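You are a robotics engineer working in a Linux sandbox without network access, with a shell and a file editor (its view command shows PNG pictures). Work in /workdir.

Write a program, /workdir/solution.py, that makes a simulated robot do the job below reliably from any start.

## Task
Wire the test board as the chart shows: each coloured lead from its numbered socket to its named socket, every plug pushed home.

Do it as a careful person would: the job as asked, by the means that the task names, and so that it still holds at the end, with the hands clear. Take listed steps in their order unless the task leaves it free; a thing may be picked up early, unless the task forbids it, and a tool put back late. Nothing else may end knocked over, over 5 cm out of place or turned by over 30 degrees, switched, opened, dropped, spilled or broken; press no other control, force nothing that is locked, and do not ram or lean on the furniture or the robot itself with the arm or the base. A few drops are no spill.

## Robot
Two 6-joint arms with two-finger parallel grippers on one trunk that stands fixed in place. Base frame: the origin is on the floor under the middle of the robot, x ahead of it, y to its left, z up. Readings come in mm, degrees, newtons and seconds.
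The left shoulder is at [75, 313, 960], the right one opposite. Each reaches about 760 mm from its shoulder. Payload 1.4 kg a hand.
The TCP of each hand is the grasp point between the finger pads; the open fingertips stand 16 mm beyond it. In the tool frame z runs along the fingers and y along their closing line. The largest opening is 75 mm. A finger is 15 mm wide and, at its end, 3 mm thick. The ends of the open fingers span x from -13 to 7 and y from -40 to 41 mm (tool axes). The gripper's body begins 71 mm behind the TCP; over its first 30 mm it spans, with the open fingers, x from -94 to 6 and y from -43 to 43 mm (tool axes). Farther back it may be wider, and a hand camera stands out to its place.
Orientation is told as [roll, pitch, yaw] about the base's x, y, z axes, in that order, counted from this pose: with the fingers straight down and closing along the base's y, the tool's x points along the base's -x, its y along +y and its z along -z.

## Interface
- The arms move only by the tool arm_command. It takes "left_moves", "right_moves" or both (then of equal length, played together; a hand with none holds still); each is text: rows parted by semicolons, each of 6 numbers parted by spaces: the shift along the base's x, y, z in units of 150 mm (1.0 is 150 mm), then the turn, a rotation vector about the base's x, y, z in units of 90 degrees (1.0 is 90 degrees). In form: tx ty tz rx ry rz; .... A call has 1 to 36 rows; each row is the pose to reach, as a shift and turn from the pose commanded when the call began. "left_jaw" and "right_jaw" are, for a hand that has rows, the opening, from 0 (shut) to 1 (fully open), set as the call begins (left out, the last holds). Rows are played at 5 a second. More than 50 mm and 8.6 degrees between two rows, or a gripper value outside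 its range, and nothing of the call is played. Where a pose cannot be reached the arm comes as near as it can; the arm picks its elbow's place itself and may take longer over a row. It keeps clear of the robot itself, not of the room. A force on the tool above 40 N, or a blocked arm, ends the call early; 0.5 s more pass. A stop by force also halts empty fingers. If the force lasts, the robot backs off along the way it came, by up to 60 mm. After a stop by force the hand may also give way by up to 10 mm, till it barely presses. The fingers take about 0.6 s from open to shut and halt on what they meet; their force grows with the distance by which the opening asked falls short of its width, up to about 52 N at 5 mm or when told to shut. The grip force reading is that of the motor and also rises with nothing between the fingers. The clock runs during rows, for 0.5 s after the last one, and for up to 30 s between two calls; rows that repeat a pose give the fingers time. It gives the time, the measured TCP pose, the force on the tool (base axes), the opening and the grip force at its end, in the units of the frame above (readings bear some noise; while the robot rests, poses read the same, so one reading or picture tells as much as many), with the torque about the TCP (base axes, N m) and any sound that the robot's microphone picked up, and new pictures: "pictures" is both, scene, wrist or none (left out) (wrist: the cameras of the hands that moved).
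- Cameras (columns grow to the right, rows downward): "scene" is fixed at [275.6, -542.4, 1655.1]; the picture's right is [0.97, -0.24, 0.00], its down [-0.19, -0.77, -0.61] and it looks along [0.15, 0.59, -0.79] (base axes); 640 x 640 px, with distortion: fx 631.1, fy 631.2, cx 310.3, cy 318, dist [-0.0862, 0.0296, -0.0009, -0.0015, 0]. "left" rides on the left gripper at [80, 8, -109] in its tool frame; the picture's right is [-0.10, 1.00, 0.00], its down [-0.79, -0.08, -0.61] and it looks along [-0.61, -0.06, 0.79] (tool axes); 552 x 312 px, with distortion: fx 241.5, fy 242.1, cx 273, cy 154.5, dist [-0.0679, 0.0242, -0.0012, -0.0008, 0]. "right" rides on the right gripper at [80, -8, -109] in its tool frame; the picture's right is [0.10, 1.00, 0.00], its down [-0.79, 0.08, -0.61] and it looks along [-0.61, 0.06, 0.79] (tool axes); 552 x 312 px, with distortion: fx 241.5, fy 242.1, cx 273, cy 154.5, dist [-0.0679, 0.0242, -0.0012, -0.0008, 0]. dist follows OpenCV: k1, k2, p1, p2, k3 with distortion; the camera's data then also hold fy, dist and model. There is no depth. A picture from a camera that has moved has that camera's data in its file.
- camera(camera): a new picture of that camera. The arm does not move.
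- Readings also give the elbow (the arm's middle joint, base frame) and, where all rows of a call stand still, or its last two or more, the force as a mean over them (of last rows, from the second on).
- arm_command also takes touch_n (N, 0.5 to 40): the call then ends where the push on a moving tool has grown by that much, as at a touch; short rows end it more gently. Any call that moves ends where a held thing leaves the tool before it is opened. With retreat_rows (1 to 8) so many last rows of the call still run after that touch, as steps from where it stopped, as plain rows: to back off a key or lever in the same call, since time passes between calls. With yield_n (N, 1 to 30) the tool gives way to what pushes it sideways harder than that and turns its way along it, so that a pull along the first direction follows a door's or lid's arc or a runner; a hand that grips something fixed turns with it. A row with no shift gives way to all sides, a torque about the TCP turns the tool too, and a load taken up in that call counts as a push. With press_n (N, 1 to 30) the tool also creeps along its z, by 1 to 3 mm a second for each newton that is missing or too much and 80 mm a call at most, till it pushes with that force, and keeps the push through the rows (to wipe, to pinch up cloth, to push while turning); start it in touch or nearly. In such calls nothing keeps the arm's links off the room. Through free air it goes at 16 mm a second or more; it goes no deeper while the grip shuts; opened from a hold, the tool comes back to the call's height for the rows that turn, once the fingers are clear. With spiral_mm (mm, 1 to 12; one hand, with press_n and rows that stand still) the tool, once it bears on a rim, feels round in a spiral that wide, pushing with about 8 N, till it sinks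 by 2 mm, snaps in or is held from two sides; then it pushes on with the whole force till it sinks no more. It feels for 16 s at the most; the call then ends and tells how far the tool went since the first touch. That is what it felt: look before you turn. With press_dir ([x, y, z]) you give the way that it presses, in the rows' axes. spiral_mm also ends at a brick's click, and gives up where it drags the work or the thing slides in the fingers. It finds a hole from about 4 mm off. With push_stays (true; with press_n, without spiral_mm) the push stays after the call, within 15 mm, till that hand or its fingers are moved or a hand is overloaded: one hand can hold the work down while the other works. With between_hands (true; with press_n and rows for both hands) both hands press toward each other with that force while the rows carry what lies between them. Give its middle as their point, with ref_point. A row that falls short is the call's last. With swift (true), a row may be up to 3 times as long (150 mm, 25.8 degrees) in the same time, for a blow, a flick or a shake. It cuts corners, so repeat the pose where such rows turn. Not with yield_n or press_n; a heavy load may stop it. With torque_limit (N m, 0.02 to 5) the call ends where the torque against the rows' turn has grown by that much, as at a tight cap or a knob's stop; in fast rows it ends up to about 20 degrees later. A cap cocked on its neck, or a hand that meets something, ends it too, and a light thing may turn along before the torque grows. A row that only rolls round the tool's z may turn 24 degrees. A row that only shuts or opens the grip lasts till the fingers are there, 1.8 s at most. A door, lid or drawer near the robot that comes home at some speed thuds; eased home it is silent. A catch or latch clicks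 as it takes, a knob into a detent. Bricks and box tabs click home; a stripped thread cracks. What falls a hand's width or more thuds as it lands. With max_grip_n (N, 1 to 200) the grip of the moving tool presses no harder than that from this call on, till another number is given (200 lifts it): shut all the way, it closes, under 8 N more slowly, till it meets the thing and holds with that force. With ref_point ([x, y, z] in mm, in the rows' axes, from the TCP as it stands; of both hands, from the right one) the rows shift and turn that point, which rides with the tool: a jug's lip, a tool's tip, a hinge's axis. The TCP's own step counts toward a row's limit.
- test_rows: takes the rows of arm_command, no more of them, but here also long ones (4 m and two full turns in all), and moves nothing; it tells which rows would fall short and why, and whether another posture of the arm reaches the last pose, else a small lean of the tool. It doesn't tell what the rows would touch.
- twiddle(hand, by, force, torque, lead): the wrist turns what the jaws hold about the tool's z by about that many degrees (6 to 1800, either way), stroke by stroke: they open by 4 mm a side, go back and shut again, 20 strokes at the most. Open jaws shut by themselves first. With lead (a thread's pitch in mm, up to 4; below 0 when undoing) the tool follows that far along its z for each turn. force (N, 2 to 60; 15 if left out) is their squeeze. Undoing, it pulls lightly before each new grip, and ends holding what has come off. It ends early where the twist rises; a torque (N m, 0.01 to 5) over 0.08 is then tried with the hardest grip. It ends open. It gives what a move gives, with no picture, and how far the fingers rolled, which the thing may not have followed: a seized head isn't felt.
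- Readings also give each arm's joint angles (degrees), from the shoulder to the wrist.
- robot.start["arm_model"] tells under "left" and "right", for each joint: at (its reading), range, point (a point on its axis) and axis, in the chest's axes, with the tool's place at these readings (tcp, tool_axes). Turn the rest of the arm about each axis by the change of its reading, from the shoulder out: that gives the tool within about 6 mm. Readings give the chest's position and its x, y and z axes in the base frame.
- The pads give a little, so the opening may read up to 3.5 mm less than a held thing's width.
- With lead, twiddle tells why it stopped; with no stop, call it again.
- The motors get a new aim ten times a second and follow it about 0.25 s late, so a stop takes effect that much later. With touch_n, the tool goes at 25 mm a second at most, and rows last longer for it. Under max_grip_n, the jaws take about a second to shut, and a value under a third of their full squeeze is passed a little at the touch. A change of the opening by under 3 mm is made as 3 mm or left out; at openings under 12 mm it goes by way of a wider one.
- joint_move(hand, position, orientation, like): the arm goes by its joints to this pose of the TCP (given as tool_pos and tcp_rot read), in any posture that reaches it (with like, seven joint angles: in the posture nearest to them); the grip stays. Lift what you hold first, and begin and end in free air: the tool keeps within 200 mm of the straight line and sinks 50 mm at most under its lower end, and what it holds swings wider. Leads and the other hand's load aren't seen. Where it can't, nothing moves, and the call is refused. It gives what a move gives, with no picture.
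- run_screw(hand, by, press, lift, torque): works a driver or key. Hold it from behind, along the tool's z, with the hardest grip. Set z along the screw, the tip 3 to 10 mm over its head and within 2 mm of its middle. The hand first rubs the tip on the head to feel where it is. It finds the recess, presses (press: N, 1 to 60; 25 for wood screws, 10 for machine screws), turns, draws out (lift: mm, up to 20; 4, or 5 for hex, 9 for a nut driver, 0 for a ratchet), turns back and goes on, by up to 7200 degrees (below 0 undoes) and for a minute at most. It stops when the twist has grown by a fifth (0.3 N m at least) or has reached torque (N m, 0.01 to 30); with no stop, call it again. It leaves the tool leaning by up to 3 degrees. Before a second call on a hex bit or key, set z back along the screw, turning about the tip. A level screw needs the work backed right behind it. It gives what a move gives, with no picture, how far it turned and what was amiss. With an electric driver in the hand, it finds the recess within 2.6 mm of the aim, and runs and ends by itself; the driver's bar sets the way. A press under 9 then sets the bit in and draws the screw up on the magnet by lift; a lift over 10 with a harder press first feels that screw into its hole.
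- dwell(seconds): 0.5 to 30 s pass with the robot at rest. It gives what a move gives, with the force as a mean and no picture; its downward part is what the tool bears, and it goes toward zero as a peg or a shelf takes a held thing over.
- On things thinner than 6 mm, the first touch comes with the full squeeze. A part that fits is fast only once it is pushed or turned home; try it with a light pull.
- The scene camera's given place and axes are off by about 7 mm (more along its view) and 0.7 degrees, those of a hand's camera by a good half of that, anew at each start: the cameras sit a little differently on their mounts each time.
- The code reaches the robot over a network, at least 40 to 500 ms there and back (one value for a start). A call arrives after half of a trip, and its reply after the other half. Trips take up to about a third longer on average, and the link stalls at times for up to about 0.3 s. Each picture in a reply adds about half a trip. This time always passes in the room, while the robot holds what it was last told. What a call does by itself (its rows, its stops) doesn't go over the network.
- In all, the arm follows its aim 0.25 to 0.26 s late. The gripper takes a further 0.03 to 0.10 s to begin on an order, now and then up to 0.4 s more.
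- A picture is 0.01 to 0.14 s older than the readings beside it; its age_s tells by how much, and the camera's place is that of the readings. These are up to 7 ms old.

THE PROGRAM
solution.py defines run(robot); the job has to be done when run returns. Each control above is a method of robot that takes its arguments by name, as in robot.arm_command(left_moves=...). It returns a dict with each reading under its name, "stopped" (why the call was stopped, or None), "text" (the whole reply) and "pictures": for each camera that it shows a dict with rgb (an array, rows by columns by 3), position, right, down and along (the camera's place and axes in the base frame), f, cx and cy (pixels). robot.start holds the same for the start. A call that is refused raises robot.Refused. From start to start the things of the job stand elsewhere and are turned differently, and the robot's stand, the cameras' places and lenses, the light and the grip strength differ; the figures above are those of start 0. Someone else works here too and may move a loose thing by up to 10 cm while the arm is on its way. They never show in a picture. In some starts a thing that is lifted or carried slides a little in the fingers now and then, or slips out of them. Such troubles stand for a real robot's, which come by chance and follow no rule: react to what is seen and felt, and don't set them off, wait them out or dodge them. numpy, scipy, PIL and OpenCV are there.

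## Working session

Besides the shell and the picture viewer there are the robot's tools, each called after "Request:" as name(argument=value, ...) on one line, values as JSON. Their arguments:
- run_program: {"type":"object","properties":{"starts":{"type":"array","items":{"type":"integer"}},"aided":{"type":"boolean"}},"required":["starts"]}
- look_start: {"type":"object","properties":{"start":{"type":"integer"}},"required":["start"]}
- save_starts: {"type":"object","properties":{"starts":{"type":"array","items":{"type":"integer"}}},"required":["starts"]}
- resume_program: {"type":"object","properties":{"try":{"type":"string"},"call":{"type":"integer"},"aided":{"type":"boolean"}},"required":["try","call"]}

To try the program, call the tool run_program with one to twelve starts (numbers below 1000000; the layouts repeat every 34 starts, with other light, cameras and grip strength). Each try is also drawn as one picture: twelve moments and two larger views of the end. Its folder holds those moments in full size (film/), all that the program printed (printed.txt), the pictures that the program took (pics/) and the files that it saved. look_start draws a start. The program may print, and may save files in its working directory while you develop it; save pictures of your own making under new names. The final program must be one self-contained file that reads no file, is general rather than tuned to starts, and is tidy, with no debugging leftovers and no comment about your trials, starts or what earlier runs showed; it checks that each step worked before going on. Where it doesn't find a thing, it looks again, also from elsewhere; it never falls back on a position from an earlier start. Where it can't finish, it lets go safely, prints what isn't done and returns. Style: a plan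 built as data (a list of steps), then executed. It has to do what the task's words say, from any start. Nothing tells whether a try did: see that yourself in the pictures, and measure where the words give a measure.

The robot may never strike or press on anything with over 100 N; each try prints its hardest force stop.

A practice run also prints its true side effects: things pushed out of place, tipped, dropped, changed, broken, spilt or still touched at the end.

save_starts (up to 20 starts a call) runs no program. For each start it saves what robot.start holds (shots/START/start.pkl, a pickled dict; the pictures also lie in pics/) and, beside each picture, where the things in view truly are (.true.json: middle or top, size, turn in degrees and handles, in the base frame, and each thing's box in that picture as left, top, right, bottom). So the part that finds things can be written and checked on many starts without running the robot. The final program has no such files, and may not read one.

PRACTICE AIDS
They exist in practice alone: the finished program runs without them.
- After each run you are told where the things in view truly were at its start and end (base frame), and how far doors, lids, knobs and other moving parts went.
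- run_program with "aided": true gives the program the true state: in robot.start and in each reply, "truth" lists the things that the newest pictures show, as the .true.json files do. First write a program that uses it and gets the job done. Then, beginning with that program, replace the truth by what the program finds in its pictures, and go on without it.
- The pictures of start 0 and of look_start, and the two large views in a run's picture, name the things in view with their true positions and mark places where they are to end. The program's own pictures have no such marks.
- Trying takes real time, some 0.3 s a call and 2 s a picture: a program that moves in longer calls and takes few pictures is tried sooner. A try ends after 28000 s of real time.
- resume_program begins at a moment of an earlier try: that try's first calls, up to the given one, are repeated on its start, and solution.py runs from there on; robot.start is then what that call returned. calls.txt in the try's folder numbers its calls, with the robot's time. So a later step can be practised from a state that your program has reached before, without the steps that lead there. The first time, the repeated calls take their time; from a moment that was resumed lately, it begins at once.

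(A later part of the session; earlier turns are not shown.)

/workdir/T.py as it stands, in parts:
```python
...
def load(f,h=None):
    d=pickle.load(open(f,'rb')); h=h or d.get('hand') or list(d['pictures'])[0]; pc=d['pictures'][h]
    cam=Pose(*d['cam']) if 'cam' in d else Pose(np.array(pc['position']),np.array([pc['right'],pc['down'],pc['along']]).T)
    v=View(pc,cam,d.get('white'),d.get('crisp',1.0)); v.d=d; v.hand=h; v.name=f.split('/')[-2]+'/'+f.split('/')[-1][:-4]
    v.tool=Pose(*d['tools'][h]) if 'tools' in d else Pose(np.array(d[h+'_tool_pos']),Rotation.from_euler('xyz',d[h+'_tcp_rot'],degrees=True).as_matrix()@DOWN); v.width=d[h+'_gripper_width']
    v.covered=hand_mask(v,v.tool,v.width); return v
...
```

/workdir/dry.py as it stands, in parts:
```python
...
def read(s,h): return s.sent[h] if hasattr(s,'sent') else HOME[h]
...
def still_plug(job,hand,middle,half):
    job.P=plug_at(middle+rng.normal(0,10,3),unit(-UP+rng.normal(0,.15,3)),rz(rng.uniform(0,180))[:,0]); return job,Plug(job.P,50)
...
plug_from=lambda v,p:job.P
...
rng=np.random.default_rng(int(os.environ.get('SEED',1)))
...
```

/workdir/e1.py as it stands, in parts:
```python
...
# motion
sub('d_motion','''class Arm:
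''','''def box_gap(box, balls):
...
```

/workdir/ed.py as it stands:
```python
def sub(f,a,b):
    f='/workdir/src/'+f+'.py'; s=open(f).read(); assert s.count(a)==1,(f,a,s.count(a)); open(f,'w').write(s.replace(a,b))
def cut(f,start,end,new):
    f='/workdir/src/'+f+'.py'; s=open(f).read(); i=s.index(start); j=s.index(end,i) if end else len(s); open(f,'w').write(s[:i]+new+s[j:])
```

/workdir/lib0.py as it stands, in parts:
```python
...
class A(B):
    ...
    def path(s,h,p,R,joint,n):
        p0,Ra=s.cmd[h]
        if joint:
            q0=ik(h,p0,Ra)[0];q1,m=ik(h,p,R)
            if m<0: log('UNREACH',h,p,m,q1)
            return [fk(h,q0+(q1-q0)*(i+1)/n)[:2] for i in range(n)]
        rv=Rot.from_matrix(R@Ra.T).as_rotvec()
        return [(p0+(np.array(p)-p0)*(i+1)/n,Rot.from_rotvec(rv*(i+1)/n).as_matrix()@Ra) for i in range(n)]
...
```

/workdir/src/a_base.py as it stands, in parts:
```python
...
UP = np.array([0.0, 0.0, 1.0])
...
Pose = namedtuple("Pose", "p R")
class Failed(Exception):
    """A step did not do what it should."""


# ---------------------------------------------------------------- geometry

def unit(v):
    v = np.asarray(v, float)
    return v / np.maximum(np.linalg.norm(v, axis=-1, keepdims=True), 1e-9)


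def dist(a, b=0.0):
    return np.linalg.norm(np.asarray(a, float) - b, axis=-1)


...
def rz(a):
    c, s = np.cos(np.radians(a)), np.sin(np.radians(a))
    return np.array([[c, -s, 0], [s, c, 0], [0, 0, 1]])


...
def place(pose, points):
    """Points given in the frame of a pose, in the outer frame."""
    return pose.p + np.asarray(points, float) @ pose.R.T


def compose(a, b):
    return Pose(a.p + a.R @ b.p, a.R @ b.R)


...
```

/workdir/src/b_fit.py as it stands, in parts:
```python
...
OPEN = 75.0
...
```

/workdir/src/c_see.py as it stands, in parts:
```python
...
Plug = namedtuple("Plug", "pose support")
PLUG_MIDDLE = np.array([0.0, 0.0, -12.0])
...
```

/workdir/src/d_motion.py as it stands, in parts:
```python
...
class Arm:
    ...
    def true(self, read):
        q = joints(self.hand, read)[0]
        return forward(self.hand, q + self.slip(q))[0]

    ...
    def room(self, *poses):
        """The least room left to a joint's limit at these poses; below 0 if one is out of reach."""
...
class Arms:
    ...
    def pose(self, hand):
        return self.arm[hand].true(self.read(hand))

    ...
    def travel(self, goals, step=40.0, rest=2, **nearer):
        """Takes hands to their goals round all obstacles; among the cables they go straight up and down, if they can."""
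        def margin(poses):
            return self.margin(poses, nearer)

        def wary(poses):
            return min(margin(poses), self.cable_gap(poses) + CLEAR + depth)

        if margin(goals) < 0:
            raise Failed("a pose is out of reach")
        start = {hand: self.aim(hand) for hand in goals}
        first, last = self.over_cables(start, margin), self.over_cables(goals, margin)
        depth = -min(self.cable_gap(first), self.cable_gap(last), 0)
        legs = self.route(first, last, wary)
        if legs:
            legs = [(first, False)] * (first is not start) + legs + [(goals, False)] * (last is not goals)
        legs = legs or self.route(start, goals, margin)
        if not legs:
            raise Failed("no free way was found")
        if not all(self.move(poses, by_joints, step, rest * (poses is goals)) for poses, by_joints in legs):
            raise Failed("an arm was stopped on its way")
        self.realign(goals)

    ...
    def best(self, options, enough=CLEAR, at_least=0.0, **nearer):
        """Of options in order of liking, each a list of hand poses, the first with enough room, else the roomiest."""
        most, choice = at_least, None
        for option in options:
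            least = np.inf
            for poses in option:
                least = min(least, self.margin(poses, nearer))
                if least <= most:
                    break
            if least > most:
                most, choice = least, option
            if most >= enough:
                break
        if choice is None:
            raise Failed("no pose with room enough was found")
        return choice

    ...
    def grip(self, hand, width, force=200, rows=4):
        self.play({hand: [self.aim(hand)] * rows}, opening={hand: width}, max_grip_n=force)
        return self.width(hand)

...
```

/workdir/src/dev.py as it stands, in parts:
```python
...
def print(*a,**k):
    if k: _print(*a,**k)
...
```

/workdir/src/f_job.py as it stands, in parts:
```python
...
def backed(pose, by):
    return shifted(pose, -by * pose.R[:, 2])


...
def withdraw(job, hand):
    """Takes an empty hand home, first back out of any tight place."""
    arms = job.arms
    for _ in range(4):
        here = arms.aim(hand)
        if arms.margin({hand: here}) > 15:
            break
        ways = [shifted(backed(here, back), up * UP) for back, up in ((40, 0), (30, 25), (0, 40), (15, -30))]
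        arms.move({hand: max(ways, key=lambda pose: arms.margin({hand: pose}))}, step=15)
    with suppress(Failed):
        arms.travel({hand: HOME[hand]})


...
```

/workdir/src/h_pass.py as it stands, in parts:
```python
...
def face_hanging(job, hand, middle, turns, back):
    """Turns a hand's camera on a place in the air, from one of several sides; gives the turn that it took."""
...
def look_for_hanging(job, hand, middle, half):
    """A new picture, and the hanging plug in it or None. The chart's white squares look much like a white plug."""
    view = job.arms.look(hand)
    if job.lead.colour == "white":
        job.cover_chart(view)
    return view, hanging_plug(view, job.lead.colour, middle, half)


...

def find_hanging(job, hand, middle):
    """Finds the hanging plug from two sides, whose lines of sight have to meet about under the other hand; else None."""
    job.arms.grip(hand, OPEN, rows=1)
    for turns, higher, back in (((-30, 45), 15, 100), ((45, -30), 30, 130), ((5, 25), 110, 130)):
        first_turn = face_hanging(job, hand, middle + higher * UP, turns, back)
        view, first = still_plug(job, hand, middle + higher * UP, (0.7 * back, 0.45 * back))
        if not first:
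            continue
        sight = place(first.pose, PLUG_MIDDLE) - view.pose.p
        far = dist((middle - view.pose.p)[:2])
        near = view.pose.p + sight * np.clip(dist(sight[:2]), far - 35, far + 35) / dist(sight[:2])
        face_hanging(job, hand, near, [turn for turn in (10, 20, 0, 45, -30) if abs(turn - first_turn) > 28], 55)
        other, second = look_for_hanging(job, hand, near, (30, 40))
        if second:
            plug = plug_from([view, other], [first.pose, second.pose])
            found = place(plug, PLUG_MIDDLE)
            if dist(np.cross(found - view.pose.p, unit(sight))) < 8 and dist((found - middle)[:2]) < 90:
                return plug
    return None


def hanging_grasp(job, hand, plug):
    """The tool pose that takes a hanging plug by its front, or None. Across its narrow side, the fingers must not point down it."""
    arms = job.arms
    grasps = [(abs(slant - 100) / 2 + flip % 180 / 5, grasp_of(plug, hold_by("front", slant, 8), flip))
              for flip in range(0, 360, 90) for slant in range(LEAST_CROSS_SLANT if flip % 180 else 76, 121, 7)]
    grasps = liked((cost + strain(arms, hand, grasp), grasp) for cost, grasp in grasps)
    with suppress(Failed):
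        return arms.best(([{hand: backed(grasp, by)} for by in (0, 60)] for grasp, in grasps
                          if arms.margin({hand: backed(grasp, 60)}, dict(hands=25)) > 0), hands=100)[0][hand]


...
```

```bash
cd /workdir && cat src/i_plug.py src/dev.py; cat exp.py build.sh
```

```text
# ---------------------------------------------------------------- plugging in

TIP_LENGTH = TIP_END[2]
SLANTS = {False: (35, 40, 30, 45, 25, 50, 20), True: (25, 30, 35, 40, 20, 45, 50)}  # for numbered and named sockets
HOVER = 40.0  # the tip's height over its socket at which the camera is above all cables

Touch = namedtuple("Touch", "tip hole")  # in the board's frame, by the arm's readings


def pressing(hand, pose, force):
    """The aim that makes the soft joints put this force on the fingertips without giving way."""
    q = joints(hand, pose)[0]
    tool, axes, places = forward(hand, q)
    torque = (axes * np.cross(place(tool, [-6, 0, 12]) - places, force)).sum(1) / 1000
    return forward(hand, q + np.degrees(torque / JOINT_STIFFNESS))[0]


def tool_for(board, tip, hold):
    """The tool pose that has the held plug upright, the end of its tip at this point of the board."""
    return grasp_of(compose(board, Pose(tip + TIP_LENGTH * UP, UPRIGHT)), hold, 180 * (hold.R[1, 0] < 0))


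def neck_hold(job, hand, socket):
    """The hold in which a hand has most ease at a socket, and the room that it has there."""
    options = []
    for slant in SLANTS[socket.named]:
        hold = hold_by("neck", slant, 8)
        high, low = (tool_for(job.board, mouth(socket) + z * UP, hold) for z in (45, -TIP_LENGTH))
        rooms = [job.arms.margin({hand: pose}, CLOSE_WORK) for pose in (high, low, backed(low, 40))]
        options.append((hold, min(CLEAR, 4 * job.arms.arm[hand].room(pressing(hand, low, -25 * UP)), *rooms)))
    return max(options, key=lambda option: option[1])


def carry(job, hand, poses):
    """Takes the plugging hand to the first of its poses.

    A helper that holds the lead's other end swings round from below the hand to its inner side, and keeps the cable
    stretched all the way: a slack one would fall over the hand.
    """
    arms, helper = job.arms, OTHER[hand]

    def pair(pose, way, R, span=STRETCHED):
        boot = job.boot(hand, pose) + span * unit(way)
        return {hand: pose, helper: Pose(boot - job.boot(helper, Pose(np.zeros(3), R)), R)}

    if helper not in job.grips:
        return job.travel({hand: poses[0]}, step=25, board=30)
    first = job.boot(helper, arms.aim(helper)) - job.boot(hand, arms.aim(hand))
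    job.move({helper: shifted(arms.aim(helper), -unit(first) * np.clip(dist(first) - STRETCHED, 0, 40))}, step=20)
    ways = [unit([x, SIDE[helper], z]) for z in (0.35, 0.55, 0.8) for x in (0.1, -0.15, -0.4)]
    ends = (pair(poses[0], way, other.R, EASED)[helper] for way in ways
            for other in easy_on_cable(job, helper, poses[0].p + (EASED + 30) * way, -way)[:8])
    goals = arms.best(([{hand: pose, helper: end} for pose in poses] for end in ends),
                      enough=min(CLEAR, 4 * arms.arm[hand].room(*poses)) - 1, board=30)[0]
    starts, last = {name: arms.aim(name) for name in HANDS}, job.boot(helper, goals[helper]) - job.boot(hand, poses[0])
    for part in (0.25, 0.5, 0.75):
        halfway = ([between(name, starts[name], goals[name], part, by_joints) for name in (hand, helper)] for by_joints in (False, True))
        stop = max((pair(shifted(pose, up * UP), (1 - part) * unit(first) + part * unit(last), other.R)
                    for pose, other in halfway for up in (0, 50)), key=lambda stop: min(arms.margin(stop), CLEAR))
        if arms.margin(stop) > 10:
            job.travel(arms.over_cables(stop, arms.margin), step=25, rest=0)
    job.travel(goals, step=25, board=30)


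def tip_on(job, hand, board):
    """Where the arm's readings put the end of the held plug's tip, in the board's frame."""
    return place(inverse(board), place(job.plug_of(hand), TIP_LENGTH * UP))


def lower(job, hand, board, point, height):
    """Lowers the tip on a point of the board, from a height on, until it bears on the socket or sticks in it.

    It always comes the same way, so that the joints' friction puts it off by the same amount. Gives the height
    that it took, and the last aim at which it hardly pressed.
    """
    def at(z):
        return tool_for(board, point + z * UP, job.holds[hand])

    arms = job.arms
    job.move({hand: shifted(arms.aim(hand), (at(15).p - arms.aim(hand).p) * UP)}, step=12)
    job.move({hand: at(15)}, step=12)
    job.move({hand: at(height)}, step=3, rest=1)
    free, push = min(arms.force(hand)[2], 3.0), 0.0
    while push < 6 and height > -18:
        if push < 3:
            light = at(height)
        height -= 1.2 if push < 3 else 0.7
        job.move({hand: at(height)}, rest=1)
        push = arms.force(hand)[2] - free
    return height, light


def footing(job, hand, view, tool):
    """Where on the board a tip stood that bore on a socket. The picture gives the line of sight, the touch the rest."""
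    frame, seen = inverse(job.board_in(view)), held_plug(view, tool, job.holds[hand], along=0.8)
    plug = compose(tool, seen.pose if seen.support > 30 else job.holds[hand])
    eye, tip = place(frame, [view.pose.p, place(plug, TIP_LENGTH * UP)])
    return eye + (tip - eye) * (SOCKET_Z - eye[2]) / (tip[2] - eye[2])


def likeliest(touches):
    """Where to try next: near to where the pictures put the opening, but not where the tip has already stood."""
    shifts = np.arange(-7, 7.1, 0.25)
    places = np.median([touch.hole for touch in touches], 0) + shifts[:, None] * [1, 0, 0]
    tried = sum(np.exp(-dist((places - touch.tip) * [0.7, 0.35, 0]) ** 2) for touch in touches)
    return places[(np.abs(shifts + 0.3) + 5 * tried).argmin()]


def push_home(job, hand, start, sunk):
    """Pushes a plug on from an aim, the harder the deeper it has sunk, and wiggles it where it sticks.

    Gives how far it sank, or None once it has snapped home.
    """
    arms, deeper, force = job.arms, 1.0, 7.0
    top, about = arms.pose(hand).p[2] + sunk, job.plug_of(hand).p

    def aim(twist=0.0):
        return pressing(hand, turned(shifted(start, -deeper * UP), twist, about), -force * UP)

    while deeper < 20:
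        job.move({hand: aim()}, step=20, rest=2)
        felt, sunk = arms.force(hand), top - arms.pose(hand).p[2]
        stuck = felt[2] > np.clip(10 + 2 * sunk, 14, 27)
        if "snap" not in arms.readings["text"] and felt[2] > 17 and not stuck:
            arms.play({hand: [aim(twist) for twist in (3, 3, -3, -3, 0, 0)]})
        if "snap" in arms.readings["text"]:
            force -= max(arms.force(hand)[2] - 6, 0)
            job.move({hand: aim()}, step=20, rest=1)
            return None
        if stuck:
            break
        sideways = np.clip(felt @ job.board.R[:, 0], -6, 6)
        deeper, force = deeper + 1.6 + 0.2 * sideways, force + 2.4 - 0.3 * sideways
    job.move({hand: start}, step=20)
    return sunk


def brush(job, hand, board, point):
    """Sweeps any cable off a socket with the plug's tip, through a point just above it."""
    for way in np.array([(-13, 0, 0), (0, 14, 0)]):
        for stop in (point - way + 12 * UP, point - way, point + way, point + way + 12 * UP):
            job.move({hand: tool_for(board, stop, job.holds[hand])}, step=8)


def release(job, hand):
    """Lets go of a plug that is in; the aim that pressed on it comes back to the hand while the fingers open."""
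    aim, here = job.arms.aim(hand), job.arms.pose(hand)
    job.arms.play({hand: [between(hand, aim, here, part, False) for part in (0.4, 0.4, 0.7, 1.0)]}, opening={hand: 28.0})
    job.let_go(hand, 28.0, back=55)


def check_seated(job, view, board):
    """Minds any socket that has lost its plug, as far as a picture shows; fails if it is one of the lead in work."""
    for socket in [socket for socket in job.seated if gapes(view, board, socket)]:
        job.arms.popped = True
        if socket in job.ends_in(job.lead):
            job.seated.discard(socket)
            raise Failed("its first plug has come out again")


def plug_in(job, step):
    """Sets the tip down on its socket and pushes; where the plug doesn't go in, a picture tells how far it was off."""
    hand, socket = step.hand, step.socket
    arms, hole, board = job.arms, mouth(socket), None
    carry(job, hand, [tool_for(job.board, hole + z * UP, job.holds[hand]) for z in (HOVER, -TIP_LENGTH)])
    arms.grip(hand, 0.0)
    touches, first = [], hole - [1.5 if socket.named else 5.0, 0, 0]
    for _ in range(4):
        view, height = job.watch(hand, across=1.0, along=3.0, slant=3.0), 0.0
        seen = job.board_in(view)
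        check_seated(job, view, seen)
        if not touches:
            board, point = seen, first
        for _ in range(4):
            height, light = lower(job, hand, board, point, height + 5)
            tip, sight = tip_on(job, hand, board), (arms.look(hand), arms.pose(hand))
            top = np.median([touch.tip for touch in touches] or [tip], 0)[2]
            sunk = push_home(job, hand, light, max(top - tip[2], 0))
            if sunk is None:
                job.seated.add(socket)
                return release(job, hand)
            if sunk > 7:
                touches = []
                break
            touches.append(Touch(tip, tip + np.clip(hole - footing(job, hand, *sight), -7, 7)))
            point = hole + np.clip(point + likeliest(touches) - tip - hole, -13, 13) * [1, 1, 0]
        else:
            brush(job, hand, board, point + (height + 6) * UP)
        job.move({hand: shifted(arms.aim(hand), 20 * UP)}, step=8)
        job.move({hand: tool_for(board, hole + HOVER * UP, job.holds[hand])}, step=12, rest=2)
    raise Failed("its plug did not go home")


# ---------------------------------------------------------------- plugs that are in

PROUD = 1.5  # a plug that shows higher than this over its home is pressed again


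def gapes(view, board, socket):
    """Whether a picture shows a socket empty: its black opening with the white or blue rim all round."""
    opening = [(0, y, 0) for y in (-3, 0, 3)]
    rim = [(x, y, 0) for x in (-8, 8) for y in (-4, 0, 4)] + [(0, y, 0) for y in (-9, 9)]
    pixels = view.pixels(place(board, mouth(socket) + np.array(opening + rim)))
    shifts = np.array(list(itertools.product((-1.5, 0, 1.5), np.arange(-1.5, 1.6, 0.5))))
    shades = view.sample(pixels + shifts[:, None]) + 5
    dark, light = shades[:, :3].max((1, 2)), shades[:, 3:].min(-1) if socket.named else shades[:, 3:].max(-1)
    return view.shows(pixels).all() and (np.sort(light)[:, 1] / dark).max() > 1.5


def seen_in(view, board, colour, socket):
    """The plug that a picture shows in a socket, and how far it stands above home; None if it shows none."""
    plug = plug_near(view, compose(board, Pose(mouth(socket), UPRIGHT)), colour, 3.0, 0.5, 2.0)
    return plug and (plug.pose, place(inverse(board), plug.pose.p)[2] - SOCKET_Z)


def heights_seen(job):
    """Looks at every plug that has snapped home, from more sides where in doubt.

    Gives for each socket how far each picture showed its plug above home; endlessly far where it showed none.
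    """
    arms = job.arms
    colours = {socket: lead.colour for lead in job.leads for socket in job.ends_in(lead)}
    heights = {socket: [] for socket in colours}
    for yaw, tilt in ((0, 25), (0, 10), (-30, 20), (30, 20), (-15, 35)):
        for hand in HANDS:
            doubtful = [socket for socket, seen in heights.items() if len(seen) < 3 and not (seen and max(seen) < PROUD)]
            near = [mouth(socket) for socket in doubtful if mouth(socket)[1] * SIDE[hand] > 0]
            if not near:
                continue
            target = place(job.board, np.mean(near, 0))
            arms.travel(*arms.best([{hand: aimed_at(target, pointing(yaw + turn, tilt + more), 250, 0.45)}]
                                   for turn in (0, -15, 15, -30, 30) for more in (0, 10, 20)))
            view = arms.look(hand)
            board = job.board_in(view)
            for socket in doubtful:
                seen = (None, np.inf) if gapes(view, board, socket) else seen_in(view, board, colours[socket], socket)
                heights[socket] += [seen[1]] if seen else []
            arms.travel({hand: HOME[hand]})
    return heights


def inspect(job):
    """Notes which plugs have come out again, and which stand proud of their sockets; tells whether all are home."""
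    heights = {socket: sorted(seen)[(len(seen) - 1) // 2] for socket, seen in heights_seen(job).items() if seen}
    job.arms.popped = False
    job.proud = {socket for socket, height in heights.items() if PROUD < height < np.inf}
    job.seated -= {socket for socket, height in heights.items() if height == np.inf}
    return all(height <= PROUD for height in heights.values())


def grip_seated(job, lead, hand, socket):
    arms, plug, hold = job.arms, job.plug_at(socket), neck_hold(job, hand, socket)[0]
    arms.grip(hand, 28.0, rows=1)
    grasp = grasp_of(plug, hold)
    arms.travel({hand: shifted(backed(grasp, 40), 50 * UP)}, board=30)
    job.move({hand: backed(grasp, 40)}, step=20, rest=3)
    view = arms.look(hand)
    board = job.board_in(view)
    if gapes(view, board, socket):
        job.seated.discard(socket)
        raise Failed("its plug is no longer in its socket")
    seen = seen_in(view, board, lead.colour, socket)
    plug = seen[0] if seen else compose(board, Pose(mouth(socket), UPRIGHT))
    reach_in(job, hand, grasp_of(plug, hold), 40)
    if not job.take(hand, "neck", plug):
        raise Failed("its plug was missed")


def press_again(job, step):
    """Presses a plug that stands proud of its socket."""
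    job.proud.discard(step.socket)
    grip_seated(job, step.lead, step.hand, step.socket)
    job.arms.grip(step.hand, 0.0)
    start = job.arms.aim(step.hand)
    for deeper, force in ((1, 6), (2, 11), (3, 15), (2, 5)):
        job.move({step.hand: pressing(step.hand, shifted(start, -deeper * UP), -force * UP)}, step=20, rest=2)
    release(job, step.hand)
    job.travel({step.hand: HOME[step.hand]})


def pull_out(job, step):
    """Takes a lead that is in at one end only out again, to begin anew with it."""
    arms, lead, hand, socket = job.arms, step.lead, step.hand, job.ends_in(step.lead)[0]
    arms.travel({OTHER[hand]: HOME[OTHER[hand]]})
    grip_seated(job, lead, hand, socket)
    start = arms.pose(hand)
    for higher, force in zip(np.arange(2, 22, 2), np.arange(3, 33, 3)):
        job.move({hand: pressing(hand, shifted(start, higher * UP), force * UP)}, step=15, rest=2)
        if "pop" in arms.readings["text"]:
            break
    job.seated.discard(socket)
    job.move({hand: shifted(start, 30 * UP)}, step=20)
    hoist(job, hand)


# ---- development hooks (not in the final file)
import pickle, time
def fmt(x):
    if isinstance(x,Pose): return str(np.round(x.p,1).tolist())+str(np.round(np.degrees(rotvec(x.R)),1).tolist())
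    if isinstance(x,np.ndarray): return np.round(x,1).tolist()
    if isinstance(x,(float,np.floating)): return round(float(x),2)
    return x
def log(*a):
    with open('log.txt','a') as f: print(*[fmt(x) for x in a],file=f)
def rpy(R): return Rotation.from_matrix(R@DOWN).as_euler('xyz',degrees=True)
_play,_look=Arms.play,Arms.look
_n=[0]
def play(s,paths,opening=None,**o):
    ok=_play(s,paths,opening,**o); r=s.readings
    for h in paths:
        log('  mv',h[0],'t',r['t'],s.pose(h).p,rpy(s.pose(h).R),'err',s.pose(h).p-paths[h][-1].p,'F',r.get(h+'_mean force',r[h+'_contact_force']),'w',s.width(h),(r['stopped'] or '')[:90],[l[:150] for l in r['text'].split('\n') if not l.startswith(('left_','right_','t:','chest')) and 'joints allow' not in l and 'stopped' not in l] or '')
    r.pop('left_mean force',None); r.pop('right_mean force',None)
    return ok
def look(s,h):
    v=_look(s,h); _n[0]+=1; v.n=_n[0]
    pickle.dump(dict(s.readings,hand=h,white=v.white,crisp=v.crisp,cam=tuple(v.pose),tools={k:tuple(s.pose(k)) for k in HANDS}),open('v%03d.pkl'%_n[0],'wb'))
    log('  look',h[0],_n[0],[(t['name'],t['centre'],t['yaw'],t['tilt']) for t in s.readings.get('truth',[]) if 'plug' in t['name'] and t['centre'][2]>765 and abs(t['centre'][2]-788.4)>1] or '')
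    return v
Arms.play,Arms.look=play,look
def spy(name,show):
    f=globals()[name]
    def g(*a,**k):
        t=time.process_time(); r=f(*a,**k); log(name,'%.1fs'%(time.process_time()-t),*show(r,*a)); return r
    globals()[name]=g
spy('seek_board',lambda r,*a:r)
spy('calibrate',lambda r,arms,s:(r,s[-1].hand,arms.arm[s[-1].hand].offset,arms.arm[s[-1].hand].mount.p,'res',np.array([dist(compose(compose(arms.arm[x.hand].true(x.read),arms.arm[x.hand].mount),x.board).p,r.p) for x in s])))
def restore(robot,f):
    b,arm,sent=pickle.load(open('/workdir/runs/'+f,'rb')); a=Arms(robot)
    for h in HANDS:
        vars(a.arm[h]).update(arm[h]); a.arm[h].mount=Pose(*arm[h]['mount']); a.arm[h].seen_mount=Pose(*arm[h]['seen_mount']); a.sent[h]=Pose(*sent[h])
    return a,Pose(*b)
def store(a,b,f='state.pkl'):
    pickle.dump((tuple(b),{h:vars(a.arm[h])|{k:tuple(getattr(a.arm[h],k)) for k in ('mount','seen_mount')} for h in HANDS},{h:tuple(a.sent[h]) for h in HANDS}),open(f,'wb'))
def tru(v,colour):
    return [(t['centre'],t['yaw'],t['tilt']) for t in getattr(v,'truth',[]) if t['name']==colour+' plug']
def desc(p): return (place(p,PLUG_MIDDLE),'wide',round(wrap(heading(p.R[:,0]),180)),'lean',round(np.degrees(np.arccos(-p.R[2,2]))))
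spy('hanging_plug',lambda r,view,colour,middle,half:('exp',middle)+((r.support,place(r.pose,PLUG_MIDDLE)) if r else ('NONE',)))
spy('plug_from',lambda r,v,p:desc(r))
spy('plug_near',lambda r,v,g,*a:(r.support,'d',r.pose.p-g.p,'turn',angle_of(r.pose.R@g.R.T))+desc(r.pose) if r else ('NONE',))
spy('plan_pick',lambda r,job,hand,plugs,part:(hand,part)+((r[0].p,r[1:]) if r else ('NONE',)))
spy('find_hanging',lambda r,*a:(r is not None,))
spy('meeting',lambda r,job,taker,*a:sum([(h,r[h].p,rpy(r[h].R),job.arms.arm[h].room(r[h])) for h in HANDS],())+('margin',job.arms.margin(r,dict(hands=40))))
spy('lying_plugs',lambda r,v,c,*a:(c,[(int(p.support),place(p.pose,PLUG_MIDDLE).round().tolist(),round(heading(p.pose.R[:,2]))) for p in r]))
spy('held_plug',lambda r,v,tool,*a:(r.support,r.pose.p,'slant',slant_of(r.pose),'lean',np.degrees(np.arccos(-(tool.R@r.pose.R)[2,2])),'centre',place(compose(tool,r.pose),[0,0,-11.5])))
spy('read_chart',lambda r,*a:(r[0],np.isnan(r[1][...,0]).sum()))
def pack(x):
    if isinstance(x,Pose): return ('Pose',x.p,x.R)
    if isinstance(x,Socket): return ('Socket',*x)
    if isinstance(x,Lead): return ('Lead',x.colour,pack(x.numbered),pack(x.named))
    if isinstance(x,(View,Arm,Job)): return (type(x).__name__,{k:pack(v) for k,v in vars(x).items() if k not in('arms','failures')})
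    if isinstance(x,dict): return {k:pack(v) for k,v in x.items()}
    if isinstance(x,(list,set,tuple)): return (type(x).__name__,[pack(v) for v in x])
    return x
def unpack(x):
    if isinstance(x,dict): return {k:unpack(v) for k,v in x.items()}
    if not isinstance(x,tuple): return x
    if x[0] in('Pose','Socket','Lead'): return globals()[x[0]](*[unpack(v) for v in x[1:]])
    if x[0] in('list','set','tuple'): return dict(list=list,set=set,tuple=tuple)[x[0]](unpack(v) for v in x[1])
    o=object.__new__(globals()[x[0]]); vars(o).update(unpack(x[1])); return o
_calls=[0]
class Counted:
    def __init__(s,r): s.r=r; s.start=r.start; s.Refused=r.Refused
    def __getattr__(s,k):
        def f(**a): _calls[0]+=1; return getattr(s.r,k)(**a)
        return f
def keep(job,name=''):
    a=job.arms; log('KEEP',name,'call',_calls[0],'real',time.strftime('%H:%M:%S'),'t',a.readings['t'],job.grips)
    job.adrift=a.adrift; pickle.dump(pack([job,a.arm,a.sent,a.boxes,_calls[0],_n[0]]),open('job%04d.pkl'%_calls[0],'wb'))
def again(robot,run,call):
    a=Arms(Counted(robot)); job,a.arm,a.sent,a.boxes,_calls[0],_n[0]=unpack(pickle.load(open('/workdir/runs/%s/job%04d.pkl'%(run,call),'rb'))); [vars(x).setdefault('crisp',1.0) for x in list(a.arm.values())+job.views]; job.arms=a; a.slack=job.slack; a.adrift=getattr(job,"adrift",set()); job.failures=defaultdict(list); job.proud=getattr(job,"proud",set()); job.set_board(job.board); a.popped=POPPED
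    return job
spy('lower',lambda r,job,hand,board,point,*h:('at',point-mouth(min((Socket(a,b) for a in (0,1) for b in range(8)),key=lambda s:dist(mouth(s),point))),'bears',r[0]))
spy('footing',lambda r,*a:(r-mouth(min((Socket(a,b) for a in (0,1) for b in range(8)),key=lambda s:dist(mouth(s),r))),))
spy('push_home',lambda r,*a:(r is None,r))
def guarded(f):
    def run(robot):
        try: f(robot)
        except Enough: pass
        except Exception as e:
            import traceback; log('FAILED',traceback.format_exc()[-700:])
    return run
class Enough(Exception): pass
_fails=[0]; MAXFAIL=3; POPPED=False
_print=print
def print(*a,**k):
    if k: _print(*a,**k)
def stepped(name):
    f=globals()[name]
    def g(job,step):
        lead=step.lead; keep(job,'%s %s %s'%(name,lead.colour,step.hand))
        if _fails[0]>=MAXFAIL: raise Enough()
        try: return f(job,step)
        except Failed as e:
            _fails[0]+=1
            import traceback; log('STEPFAIL',name,lead.colour,e,[x.name for x in traceback.extract_tb(e.__traceback__)[1:]]); raise
    globals()[name]=g
for n in 'pick_up give_to_helper catch plug_in take_from_helper pull_out press_again'.split(): stepped(n)
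spy('seen_in',lambda r,v,b,c,s:(c,tuple(s),r and r[1]))
spy('gapes',lambda r,v,b,s:(tuple(s),r) if r else ('[]',))
spy('heights_seen',lambda r,job:([np.round(v,1).tolist() for v in r.values()],))
spy('inspect',lambda r,job:(r,[(l.colour,len(job.ends_in(l))) for l in job.leads],'t',job.arms.readings['t'],time.strftime('%H:%M:%S')))
spy('put_down',lambda r,job,h:(h,))
spy('brush',lambda r,*a:())
spy('fit_board',lambda r,v,g,*a:(r[1],'d',r[0].p-g.p) if a==(2.0,) else ('[]',))
_run=run
_execute=execute
def execute(job,plan):
    log('PLAN',[(s.lead.colour[:2],s.hand[0],round(slant_of(s.hold))) for s in plan if s.action is plug_in])
    _execute(job,plan); keep(job,'end'); log('END',[(l.colour[:2],len(job.ends_in(l))) for l in job.leads],'t',job.arms.readings['t'])
def resume(robot,run,call):
    job=again(robot,run,call); a=job.arms; kept=dict(a.sent),job.holds,{h:a.arm[h].hanging for h in HANDS}
    job.holds={}
    for h in HANDS: a.sent[h]=a.arm[h].command(HOME[h]); a.arm[h].hanging=np.zeros(3)
    plan=make_plan(job); a.sent,job.holds=kept[:2]
    for h in HANDS: a.arm[h].hanging=kept[2][h]
    for _ in range(3):
        execute(job,plan)
        if inspect(job): break
run=guarded(lambda robot:_run(Counted(robot)))
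def which(robot):
    import glob,re
    best=None
    for f in sorted(glob.glob('/workdir/runs/*/log.txt'))[-150:]:
        for l in open(f):
            if l.startswith('KEEP'):
                m=re.search(r'call (\d+) real \S+ t (\S+)',l)
                if m and abs(float(m[2])-robot.start['t'])<0.6:
                    run=f.split('/')[-2]; sent=unpack(pickle.load(open('/workdir/runs/%s/job%04d.pkl'%(run,int(m[1])),'rb')))[2]
                    d=sum(dist(sent[h].p,robot.start[h+'_tool_pos']) for h in HANDS)
                    if best is None or d<=best[0]: best=(d,run,int(m[1]))
    log('RESUME',best)
    return best[1:]
MAXFAIL=7
#!/bin/bash
# build.sh [experiment.py]: dev build; build.sh final: final build
cd /workdir
if [ "$1" = final ]; then cat src/[a-z]_*.py > solution.py; else cat src/[a-z]_*.py src/dev.py $1 > solution.py; fi
python3 -c "import solution"
```

```bash
cd /workdir && cp -r src bak/src_045b && cat dry.py && cat ed.py && cat T.py && cat S K
```

```text
# kinematic dry run of the mid-air and plugging steps on all boards
exec(open('T.py').read())
import traceback
B=np.load('boards.npy'); J0=job_of('028_start0',88)
G=globals()
def read(s,h): return s.sent[h] if hasattr(s,'sent') else HOME[h]
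Arms.read=read
V=os.environ.get('V'); NOTE=[]
def play(s,paths,opening=None,**o):
    job=JOB[0]
    if not SP: CALLS[0]=0
    CALLS[0]+=1
    if len(job.holds)==2:
        for i in range(len(next(iter(paths.values())))): SP.append(dist(*[job.boot(h,paths[h][i] if h in paths else s.aim(h)) for h in HANDS]))
    for h,p in paths.items():
        if min(s.arm[h].room(x) for x in p)<0: raise Failed('row out of reach %s %s'%(h,joints(h,p[-1])[0]))
        s.sent[h]=s.arm[h].command(p[-1])
        if opening and h in opening: s.readings[h+'_gripper_width']=opening[h] or 15.2
        if V and not opening: print('   ',sys._getframe(2).f_code.co_name,h[0],p[-1].p,rpy(p[-1].R),'q',joints(h,p[-1])[0].round())
    s.readings['text']='snap pop'; s.t+=len(p)/5+.8
    return True
Arms.play=play; Arms.look=lambda s,h:None; Arms.settle=lambda s,h,g,*a:s.move({h:g})
Job.watch=lambda s,h,**k:None; Job.board_in=lambda s,v:s.board
def take(job,hand,part,plug):
    hold=compose(inverse(job.arms.pose(hand)),plug); job.arms.grip(hand,0); job.grips[hand]=part; job.holds[hand]=hold
    if part=='front' and SHOW: NOTE.append('%s%d'%('x' if crosswise(hold) else '=',slant_of(hold)))
    return True
Job.take=take; SHOW=os.environ.get('SHOW')
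G['plug_near']=lambda v,g,*a:Plug(g,50)
def still_plug(job,hand,middle,half):
    job.P=plug_at(middle+rng.normal(0,10,3),unit(-UP+rng.normal(0,.15,3)),rz(rng.uniform(0,180))[:,0]); return job,Plug(job.P,50)
hanging_plug=lambda v,*a:Plug(job.P,50)
plug_from=lambda v,p:job.P
def lower(job,hand,board,point,h):
    job.move({hand:tool_for(board,point-3*UP,job.holds[hand])}); return 0,job.arms.pose(hand)
gapes=lambda *a:False
_carry=carry
def carry(job,hand,poses):
    SP.clear(); _carry(job,hand,poses)
    if SHOW and len(job.holds)==2: NOTE.append('[sp%d-%d n%d B%s]'%(min(SP),max(SP),CALLS[0],(job.arms.aim(OTHER[hand]).p-job.arms.aim(hand).p).round().astype(int)))
SP=[];CALLS=[0];JOB=[None]
_meeting=meeting
def meeting(job,taker,wanted,rolls):
    r=_meeting(job,taker,wanted,rolls)
    if SHOW and job.ends_in(job.lead):
        q=joints(taker,r[taker])[0]; NOTE.append('(%d r%d z%d m%d)'%(bend(wanted,r[taker],-UP),q[5],r[taker].p[2],job.arms.margin(r,dict(hands=30))))
    return r
rng=np.random.default_rng(int(os.environ.get('SEED',1)))
def setup(k):
    a=Arms(Fake({'left_gripper_width':30,'right_gripper_width':30,'left_contact_force':[0,0,0],'right_contact_force':[0,0,0]})); a.t=0
    for h in HANDS: a.arm[h].offset=rng.normal(0,1,6)*[.5,.5,.5,3,3,3]; a.sent[h]=a.arm[h].command(HOME[h])
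    job=Job(a); job.set_board(Pose(np.r_[B[k][:2]+[-6,7],755],np.eye(3))); job.set_chart(Pose(place(job.board,[235,0,-15]),ry(30))); job.leads=J0.leads
    return job
def flipped(h,a): return compose(h,Pose(np.zeros(3),rz(a)))
if __name__=='__main__':
  for k in [int(a) for a in sys.argv[1:]]:
    out=[]; t0=time.process_time(); job=JOB[0]=setup(k); a=job.arms; plan=make_plan(job)
    for n in range(0,136,17)[:int(os.environ.get('N',8))]:
        steps=plan[n:n+17]; h=steps[0].hand; o=OTHER[h]; job.lead=steps[0].lead; job.grips={}; job.holds={}; NOTE.clear()
        for x in HANDS: a.sent[x]=a.arm[x].command(HOME[x]); a.arm[x].hanging=np.zeros(3)
        rear=rng.random()<.5; g=h if rear else o; sl=rng.choice([-60,-65,-65,-75,-85,90,100,110]+[-50,120,136]*rear)
        job.grips[g]='rear' if rear else 'front'; job.holds[g]=flipped(hold_by(job.grips[g],sl,4.5),180*(sl>0)+90*(rng.random()<.1)); a.readings[g+'_gripper_width']=15
        a.sent[g]=a.arm[g].command(easy_on_cable(job,g,np.array([400,300*SIDE[g],1260.]),-UP)[0]); a.arm[g].hanging=-LEAD_LENGTH*UP
        name='%s%s%d/%d'%(job.lead.colour[:2],h[0].upper(),slant_of(steps[4].hold).round(),slant_of(steps[6].hold).round())
        try:
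            for s in steps[2-rear:7]:
                if V: print(s.action.__name__)
                s.action(job,s)
            a.travel(HOME); out.append(name+''.join(NOTE))
        except Failed as e: out.append('\n  %s FAIL %s sl %s %s %s\n'%(name,e,sl,NOTE,[x.name for x in traceback.extract_tb(e.__traceback__)[1:]]))
    print(k,B[k][:2],' '.join(out),'%.0fs'%(time.process_time()-t0),flush=True)
def sub(f,a,b):
    f='/workdir/src/'+f+'.py'; s=open(f).read(); assert s.count(a)==1,(f,a,s.count(a)); open(f,'w').write(s.replace(a,b))
def cut(f,start,end,new):
    f='/workdir/src/'+f+'.py'; s=open(f).read(); i=s.index(start); j=s.index(end,i) if end else len(s); open(f,'w').write(s[:i]+new+s[j:])
# offline helpers
import glob,pickle,time,sys,os
exec(''.join(open(f).read() for f in sorted(glob.glob('/workdir/src/[a-z]_*.py'))))
np.set_printoptions(precision=1,suppress=True,linewidth=170)
def rpy(R): return Rotation.from_matrix(R@DOWN).as_euler('xyz',degrees=True)
def load(f,h=None):
    d=pickle.load(open(f,'rb')); h=h or d.get('hand') or list(d['pictures'])[0]; pc=d['pictures'][h]
    cam=Pose(*d['cam']) if 'cam' in d else Pose(np.array(pc['position']),np.array([pc['right'],pc['down'],pc['along']]).T)
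    v=View(pc,cam,d.get('white'),d.get('crisp',1.0)); v.d=d; v.hand=h; v.name=f.split('/')[-2]+'/'+f.split('/')[-1][:-4]
    v.tool=Pose(*d['tools'][h]) if 'tools' in d else Pose(np.array(d[h+'_tool_pos']),Rotation.from_euler('xyz',d[h+'_tcp_rot'],degrees=True).as_matrix()@DOWN); v.width=d[h+'_gripper_width']
    v.covered=hand_mask(v,v.tool,v.width); return v
def draw(v,items=(),k=1.5,box=None,mask=False,text='',gain=1):
    im=np.clip(v.rgb[...,::-1]*gain,0,255).astype(np.uint8)
    x0,y0,x1,y1=box or (0,0,552,312)
    im=cv2.copyMakeBorder(im,200,200,200,200,0)[y0+200:y1+200,x0+200:x1+200]
    im=cv2.resize(im,None,fx=k,fy=k,interpolation=cv2.INTER_CUBIC)
    def P(u): return tuple(int(round(a)) for a in (np.array(u)-[x0,y0]+.5)*k-.5)
    if mask:
        for c in cv2.findContours(v.covered,cv2.RETR_LIST,cv2.CHAIN_APPROX_SIMPLE)[0]: cv2.polylines(im,[np.array([P(u[0]) for u in c])],True,(0,255,255))
    for it in items:
        if isinstance(it,tuple) and len(it)==2 and callable(it[0]):
            m,ps=it; e=m((ps.R.T@(v.pose.p-ps.p))[None]); pts=e.points[0] if e.points.ndim==3 else e.points
            for u in v.pixels(place(ps,pts[e.weight[0]>.2])): cv2.circle(im,P(u),1,(255,0,255) if m is board_model else (0,255,0),-1)
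        else:
            for u in v.pixels(np.atleast_2d(it)): cv2.circle(im,P(u),3,(255,255,0),1)
    im=np.ascontiguousarray(im[::-1,::-1]); cv2.putText(im,v.name+' '+text,(2,12),0,.42,(255,0,255),1); return im
def sheet(ims,cols,out='/workdir/v/m1.png'):
    ims=list(ims); ims+=[ims[0]*0]*(-len(ims)%cols); cv2.imwrite(out,np.vstack([np.hstack(ims[i:i+cols]) for i in range(0,len(ims),cols)]))
def board_of(run): return Pose(*pickle.load(open(f'runs/{run}/state.pkl','rb'))[0])
def whites(run):
    W={}
    for h,n in(('left',6),('right',12)):
        v=load(f'runs/{run}/v{n-2:03d}.pkl'); W[h]=np.median(label_white(v,fit_board(v,board_of(run),6)[0]),0)
    return W
def whites(run):
    b=board_of(run); V=[load(f'runs/{run}/v{n:03d}.pkl') for n in (3,4,5,6,9,10,11,12)]
    return {h:np.median(np.concatenate([label_white(v,fit_board(v,b,6)[0]) for v in V if v.hand==h]),0) for h in HANDS}
exec(open('/workdir/src/dev.py').read().split('def pack(x)')[1].join(['def pack(x)','']).split('_calls=')[0])
class Fake:
    def __init__(s,d): s.start=d
def job_of(run,call,look=None):
    f=sorted(glob.glob(f'/workdir/runs/{run}/v*.pkl'))[0]
    a=Arms(Fake(pickle.load(open(f,'rb')))); job,a.arm,a.sent,a.boxes,_,_=unpack(pickle.load(open('/workdir/runs/%s/job%04d.pkl'%(run,call),'rb'))); job.arms=a; a.slack=job.slack
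    return job
#!/bin/bash
# S run [n]: step summary of a run
grep -E '^(KEEP|STEPFAIL|END|FAILED)' /workdir/runs/$1/log.txt | awk '/^KEEP/{ if($3!=c){printf "\n%s(%s):",$3,substr($4,1,1); c=$3}; printf " %s@%s",substr($2,1,4),$6; next} /^STEPFAIL/{gsub(/[][\047,]/,""); n=NF; printf "!%s<%s>",$n=="move"?$(n-1)".move":$n,substr($4" "$5" "$6" "$7,1,14); next} {print}' | cut -c1-${2:-420}
#!/bin/bash
# K run call [tail n] [regex] [width]: the log of the step that began at that call
awk -v c=$2 '/^KEEP/{on=($6==c)} on' /workdir/runs/$1/log.txt | grep -v '\[\]$' | grep -vE '^ *(~|\^|File|Traceback|raise|$)' | grep -E "${4:-.}" | tail -n ${3:-30} | sed -E 's/\.0([],) ])/\1/g; s/, / /g; s/ plug.//g; s/[()\x27]//g; s/^ +//; s/ +$//; s/ [0-9.]+s / /; s/ t [0-9.]+ / /' | cut -c1-${5:-170}
```

```bash
cd /workdir && python3 - <<'E'
import sys; sys.path.insert(0,'/workdir')
from ed import *
cut('h_pass','def find_hanging','def hanging_grasp','''def locate_hanging(job, hand, middle, turns, back):
    """Finds the hanging plug from two sides, whose lines of sight have to meet near where it should hang; else None."""
    first_turn = face_hanging(job, hand, middle, turns, back)
    view, first = still_plug(job, hand, middle, (0.7 * back, 0.45 * back))
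    if not first:
        return None
    sight = place(first.pose, PLUG_MIDDLE) - view.pose.p
    far = dist((middle - view.pose.p)[:2])
    near = view.pose.p + sight * np.clip(dist(sight[:2]), far - 50, far + 50) / dist(sight[:2])
    face_hanging(job, hand, near, [turn for turn in (10, 20, 0, 45, -30) if abs(turn - first_turn) > 28], 55)
    other, second = look_for_hanging(job, hand, near, (30, 40))
    if not second:
        return None
    plug = plug_from([view, other], [first.pose, second.pose])
    found = place(plug, PLUG_MIDDLE)
    return plug if dist(np.cross(found - view.pose.p, unit(sight))) < 8 and dist((found - middle)[:2]) < 130 else None


def find_hanging(job, hand, middle):
    job.arms.grip(hand, OPEN, rows=1)
    for turns, higher, back in (((-30, 45), 15, 100), ((45, -30), 30, 130), ((5, 25), 110, 130)):
        with suppress(NoRoom):
            plug = locate_hanging(job, hand, middle + higher * UP, turns, back)
            if plug:
                return plug
    return None


''')
sub('a_base','''    """A step did not do what it should."""
''','''    """A step did not do what it should."""


class NoRoom(Failed):
    """A move was not made for want of room."""
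''')
sub('d_motion','raise Failed("a pose is out of reach")','raise NoRoom("a pose is out of reach")')
sub('d_motion','raise Failed("no free way was found")','raise NoRoom("no free way was found")')
sub('d_motion','raise Failed("no pose with room enough was found")','raise NoRoom("no pose with room enough was found")')
sub('h_pass','''    with suppress(Failed):
        return arms.best(([{hand: backed(grasp, by)}''','''    with suppress(NoRoom):
        return arms.best(([{hand: backed(grasp, by)}''')
E
sed -i 's/def meeting(job,taker,wanted,rolls):/def meeting(job,taker,wanted):/; s/r=_meeting(job,taker,wanted,rolls)/r=_meeting(job,taker,wanted)/' dry.py
sed -i 's/^hanging_plug=lambda v,\*a:Plug(job.P,50)/look_for_hanging=lambda job,*a:(job,Plug(job.P,50))/' dry.py
python3 - <<'E'
s=open('/workdir/dry.py').read()
s=s.replace("rz(rng.uniform(0,180))[:,0]); return job,Plug(job.P,50)","rz(rng.uniform(0,180))[:,0]); job.pose=compose(job.arms.pose(hand),Pose(np.array([80,0,-109.]),np.eye(3))); return job,Plug(job.P,50)")
s=s.replace("plug_from=lambda v,p:job.P","plug_from=lambda v,p:JOB[0].P")
open('/workdir/dry.py','w').write(s)
E
./build.sh exp.py; (timeout 500 python3 dry.py 0 9 > d1.txt 2>&1 &) ; timeout 500 python3 dry.py 11 12; sleep 5; cat d1.txt
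```

```text
11 [366.  62.] orL25/25 grL25/25 puL25/25 brR25/25 yeR25/25 reL25/25 blL25/25 whL25/25 55s
12 [476. 128.] orL25/35 grL25/35 puL25/35 brL35/35 yeL25/35 reL25/35 blL25/35 whL25/35 57s
0 [484.  52.] orL25/35 grL25/35 puL35/35 brR25/35 yeR25/35 reL25/35 blL25/35 whR40/35 55s
9 [366.  -2.] orL25/25 grL25/25 puR25/25 brR25/25 yeR25/25 reL25/25 blL25/25 whR25/25 50s
```

```bash
cd /workdir && python3 -c "
import numpy as np
B=np.load('boards.npy'); print([(i,int(b[0]),int(b[1])) for i,b in enumerate(B)])"; cat ev_pick.py | head -30; ls shots | head -50
```

```text
[(0, 484, 52), (1, 404, 94), (2, 398, 56), (3, 408, 110), (4, 340, 176), (5, 428, 78), (6, 470, 32), (7, 424, 126), (8, 370, 14), (9, 366, -2), (10, 496, 16), (11, 366, 62), (12, 476, 128), (13, 420, 38), (14, 484, 170), (15, 446, 2), (16, 412, -28), (17, 420, -50), (18, 420, -18), (19, 370, 72), (20, 480, 56), (21, 426, 100), (22, 490, 18), (23, 424, -34), (24, 394, 124), (25, 474, 14), (26, 364, 164), (27, 464, 128), (28, 436, 112), (29, 376, 104), (30, 378, 90), (31, 378, 102), (32, 412, 44), (33, 426, -10)]
from nf import *
runs=sys.argv[1:]
for run in runs:
    P=picks(run); i=0
    while i<len(P):
        p=P[i]; q=P[i+1] if i+1<len(P) and P[i+1]['k']==p['k']+1 and p['ok'] and p['k']%2==0 else None
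        v=load(p['f']); t=time.process_time()
        a=plug_near(v,p['guess'],p['col'],10); b=plug_near(v,p['guess'],p['col'],18,5.0,6.0); t=time.process_time()-t
        s='%s %s %4d'%(run[-4:],p['col'][:2],p['call'])
        f=lambda r,g: 'NONE' if not r else '%3d %s t%2d'%(r.support,np.round(r.pose.p-g.p).astype(int),angle_of(r.pose.R@g.R.T))
        s+=' | old %s | new %s'%(f(a,p['guess']),f(b,p['guess']))
        if q:
            w=load(q['f'])
            if a: s+=' || old2 %s'%f(plug_near(w,a.pose,p['col'],2),a.pose)
            if b: s+=' | new2 %s'%f(plug_near(w,b.pose,p['col'],6,3.0,4.0),b.pose)
        print(re.sub(' +',' ',s),'%.1fs'%t); i+=2 if q else 1
0
1
10
11
12
13
14
15
16
17
18
19
2
20
21
22
23
24
25
26
27
28
29
3
30
31
32
33
34
35
4
5
6
7
8
9
```

```bash
cd /workdir && (timeout 550 python3 dry.py 10 14 22 17 > d1.txt 2>&1 &) ; timeout 550 python3 dry.py 4 26 23 25; sleep 15; cat d1.txt
```

```text
4 [340. 176.] orL25/20 grL25/20 puL25/20 brL25/20 yeL25/20 reL25/20 blL25/20 whL25/20 40s
26 [364. 164.] orL25/25 grL25/25 puL25/25 brL25/25 yeL25/25 reL25/25 blL25/25 whL25/25 54s
23 [424. -34.] orL25/35 grL25/35 puR25/35 brR25/35 yeR25/35 reL25/35 blL25/35 whR25/35 57s
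25 [474.  14.] orL25/35 grL25/35 puR25/35 brR25/35 yeR25/35 reL25/35 blL25/35 whR30/35 71s
10 [496.  16.] orL25/35 grL25/35 puR30/35 brR25/35 yeR25/35 reL25/35 blL30/35 whR35/35 48s
14 [484. 170.] orL25/35 grL25/35 puL25/35 brL30/35 yeL25/35 reL25/35 blL25/35 whL25/35 48s
22 [490.  18.] orL25/35 grL25/35 puR30/35 brR25/35 yeR25/35 reL25/35 blL30/35 whR35/35 53s
17 [420. -50.] orL25/35 grL25/35 puR25/35 brR25/35 yeR25/35 reL25/35 blR25/35 whR25/35 70s
```

```bash
cd /workdir && ls shots/9 shots/9/pics && python3 -c "
import json
d=json.load(open('shots/9/pics/000_scene.true.json'))
print(type(d)); 
for t in (d if isinstance(d,list) else d.get('things',d)): print(t)
" | cut -c1-250
```

```text
shots/9:
pics
start.pkl

shots/9/pics:
000_left.json
000_left.png
000_left.true.json
000_right.json
000_right.png
000_right.true.json
000_scene.json
000_scene.png
000_scene.true.json
<class 'dict'>
{'name': 'red lead', 'centre': [352.0, -371.0, 743.0], 'corners': [[331.0, -292.0, 747.0], [337.0, -438.0, 742.0], [367.0, -438.0, 742.0], [374.0, -292.0, 747.0]], 'top_z': 747.0, 'box': [330, 311, 358, 324]}
{'name': 'red plug', 'centre': [332.0, -272.0, 747.0], 'size': [16.0, 14.0, 43.0], 'yaw': 0.0, 'tilt': 90, 'foot_top_z': [740.0, 754.0], 'box': [340, 323, 349, 332]}
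{'name': 'red plug', 'centre': [374.0, -273.0, 747.0], 'size': [16.0, 14.0, 43.0], 'yaw': 0.0, 'tilt': 90, 'foot_top_z': [740.0, 754.0], 'box': [323, 322, 330, 329]}
{'name': 'green lead', 'centre': [444.0, 303.0, 743.0], 'corners': [[425.0, 365.0, 742.0], [432.0, 222.0, 747.0], [473.0, 227.0, 747.0], [454.0, 369.0, 742.0]], 'top_z': 747.0, 'box': [118, 405, 198, 465]}
{'name': 'green plug', 'centre': [434.0, 203.0, 747.0], 'size': [16.0, 14.0, 43.0], 'yaw': -173.0, 'tilt': 90, 'foot_top_z': [740.0, 754.0], 'box': [194, 396, 211, 412]}
{'name': 'green plug', 'centre': [476.0, 208.0, 747.0], 'size': [16.0, 14.0, 43.0], 'yaw': -173.0, 'tilt': 90, 'foot_top_z': [740.0, 754.0], 'box': [166, 394, 184, 409]}
{'name': 'blue lead', 'centre': [661.0, -347.0, 743.0], 'corners': [[598.0, -296.0, 747.0], [685.0, -406.0, 742.0], [708.0, -392.0, 742.0], [632.0, -271.0, 747.0]], 'top_z': 747.0, 'box': [209, 303, 236, 315]}
{'name': 'blue plug', 'centre': [586.0, -280.0, 747.0], 'size': [16.0, 14.0, 43.0], 'yaw': 36.0, 'tilt': 90, 'foot_top_z': [740.0, 754.0], 'box': [234, 313, 243, 321]}
{'name': 'blue plug', 'centre': [620.0, -255.0, 747.0], 'size': [16.0, 14.0, 43.0], 'yaw': 36.0, 'tilt': 90, 'foot_top_z': [740.0, 754.0], 'box': [216, 314, 225, 322]}
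{'name': 'orange lead', 'centre': [270.0, 337.0, 743.0], 'corners': [[250.0, 399.0, 742.0], [252.0, 257.0, 747.0], [294.0, 259.0, 747.0], [283.0, 406.0, 742.0]], 'top_z': 747.0, 'box': [241, 434, 315, 509]}
{'name': 'orange plug', 'centre': [253.0, 238.0, 747.0], 'size': [16.0, 14.0, 43.0], 'yaw': -178.0, 'tilt': 90, 'foot_top_z': [740.0, 754.0], 'box': [309, 423, 326, 442]}
{'name': 'orange plug', 'centre': [295.0, 239.0, 747.0], 'size': [16.0, 14.0, 43.0], 'yaw': -178.0, 'tilt': 90, 'foot_top_z': [740.0, 754.0], 'box': [278, 418, 295, 437]}
{'name': 'purple lead', 'centre': [543.0, 322.0, 743.0], 'corners': [[529.0, 388.0, 742.0], [522.0, 243.0, 747.0], [564.0, 243.0, 747.0], [558.0, 390.0, 742.0]], 'top_z': 747.0, 'box': [35, 401, 134, 460]}
{'name': 'purple plug', 'centre': [522.0, 223.0, 747.0], 'size': [16.0, 14.0, 43.0], 'yaw': -180.0, 'tilt': 90, 'foot_top_z': [740.0, 754.0], 'box': [131, 393, 151, 409]}
{'name': 'purple plug', 'centre': [564.0, 223.0, 747.0], 'size': [16.0, 14.0, 43.0], 'yaw': -180.0, 'tilt': 90, 'foot_top_z': [740.0, 754.0], 'box': [106, 390, 127, 405]}
{'name': 'brown lead', 'centre': [436.0, -376.0, 743.0], 'corners': [[405.0, -436.0, 742.0], [433.0, -445.0, 742.0], [473.0, -303.0, 747.0], [431.0, -294.0, 747.0]], 'top_z': 747.0, 'box': [289, 308, 331, 322]}
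```

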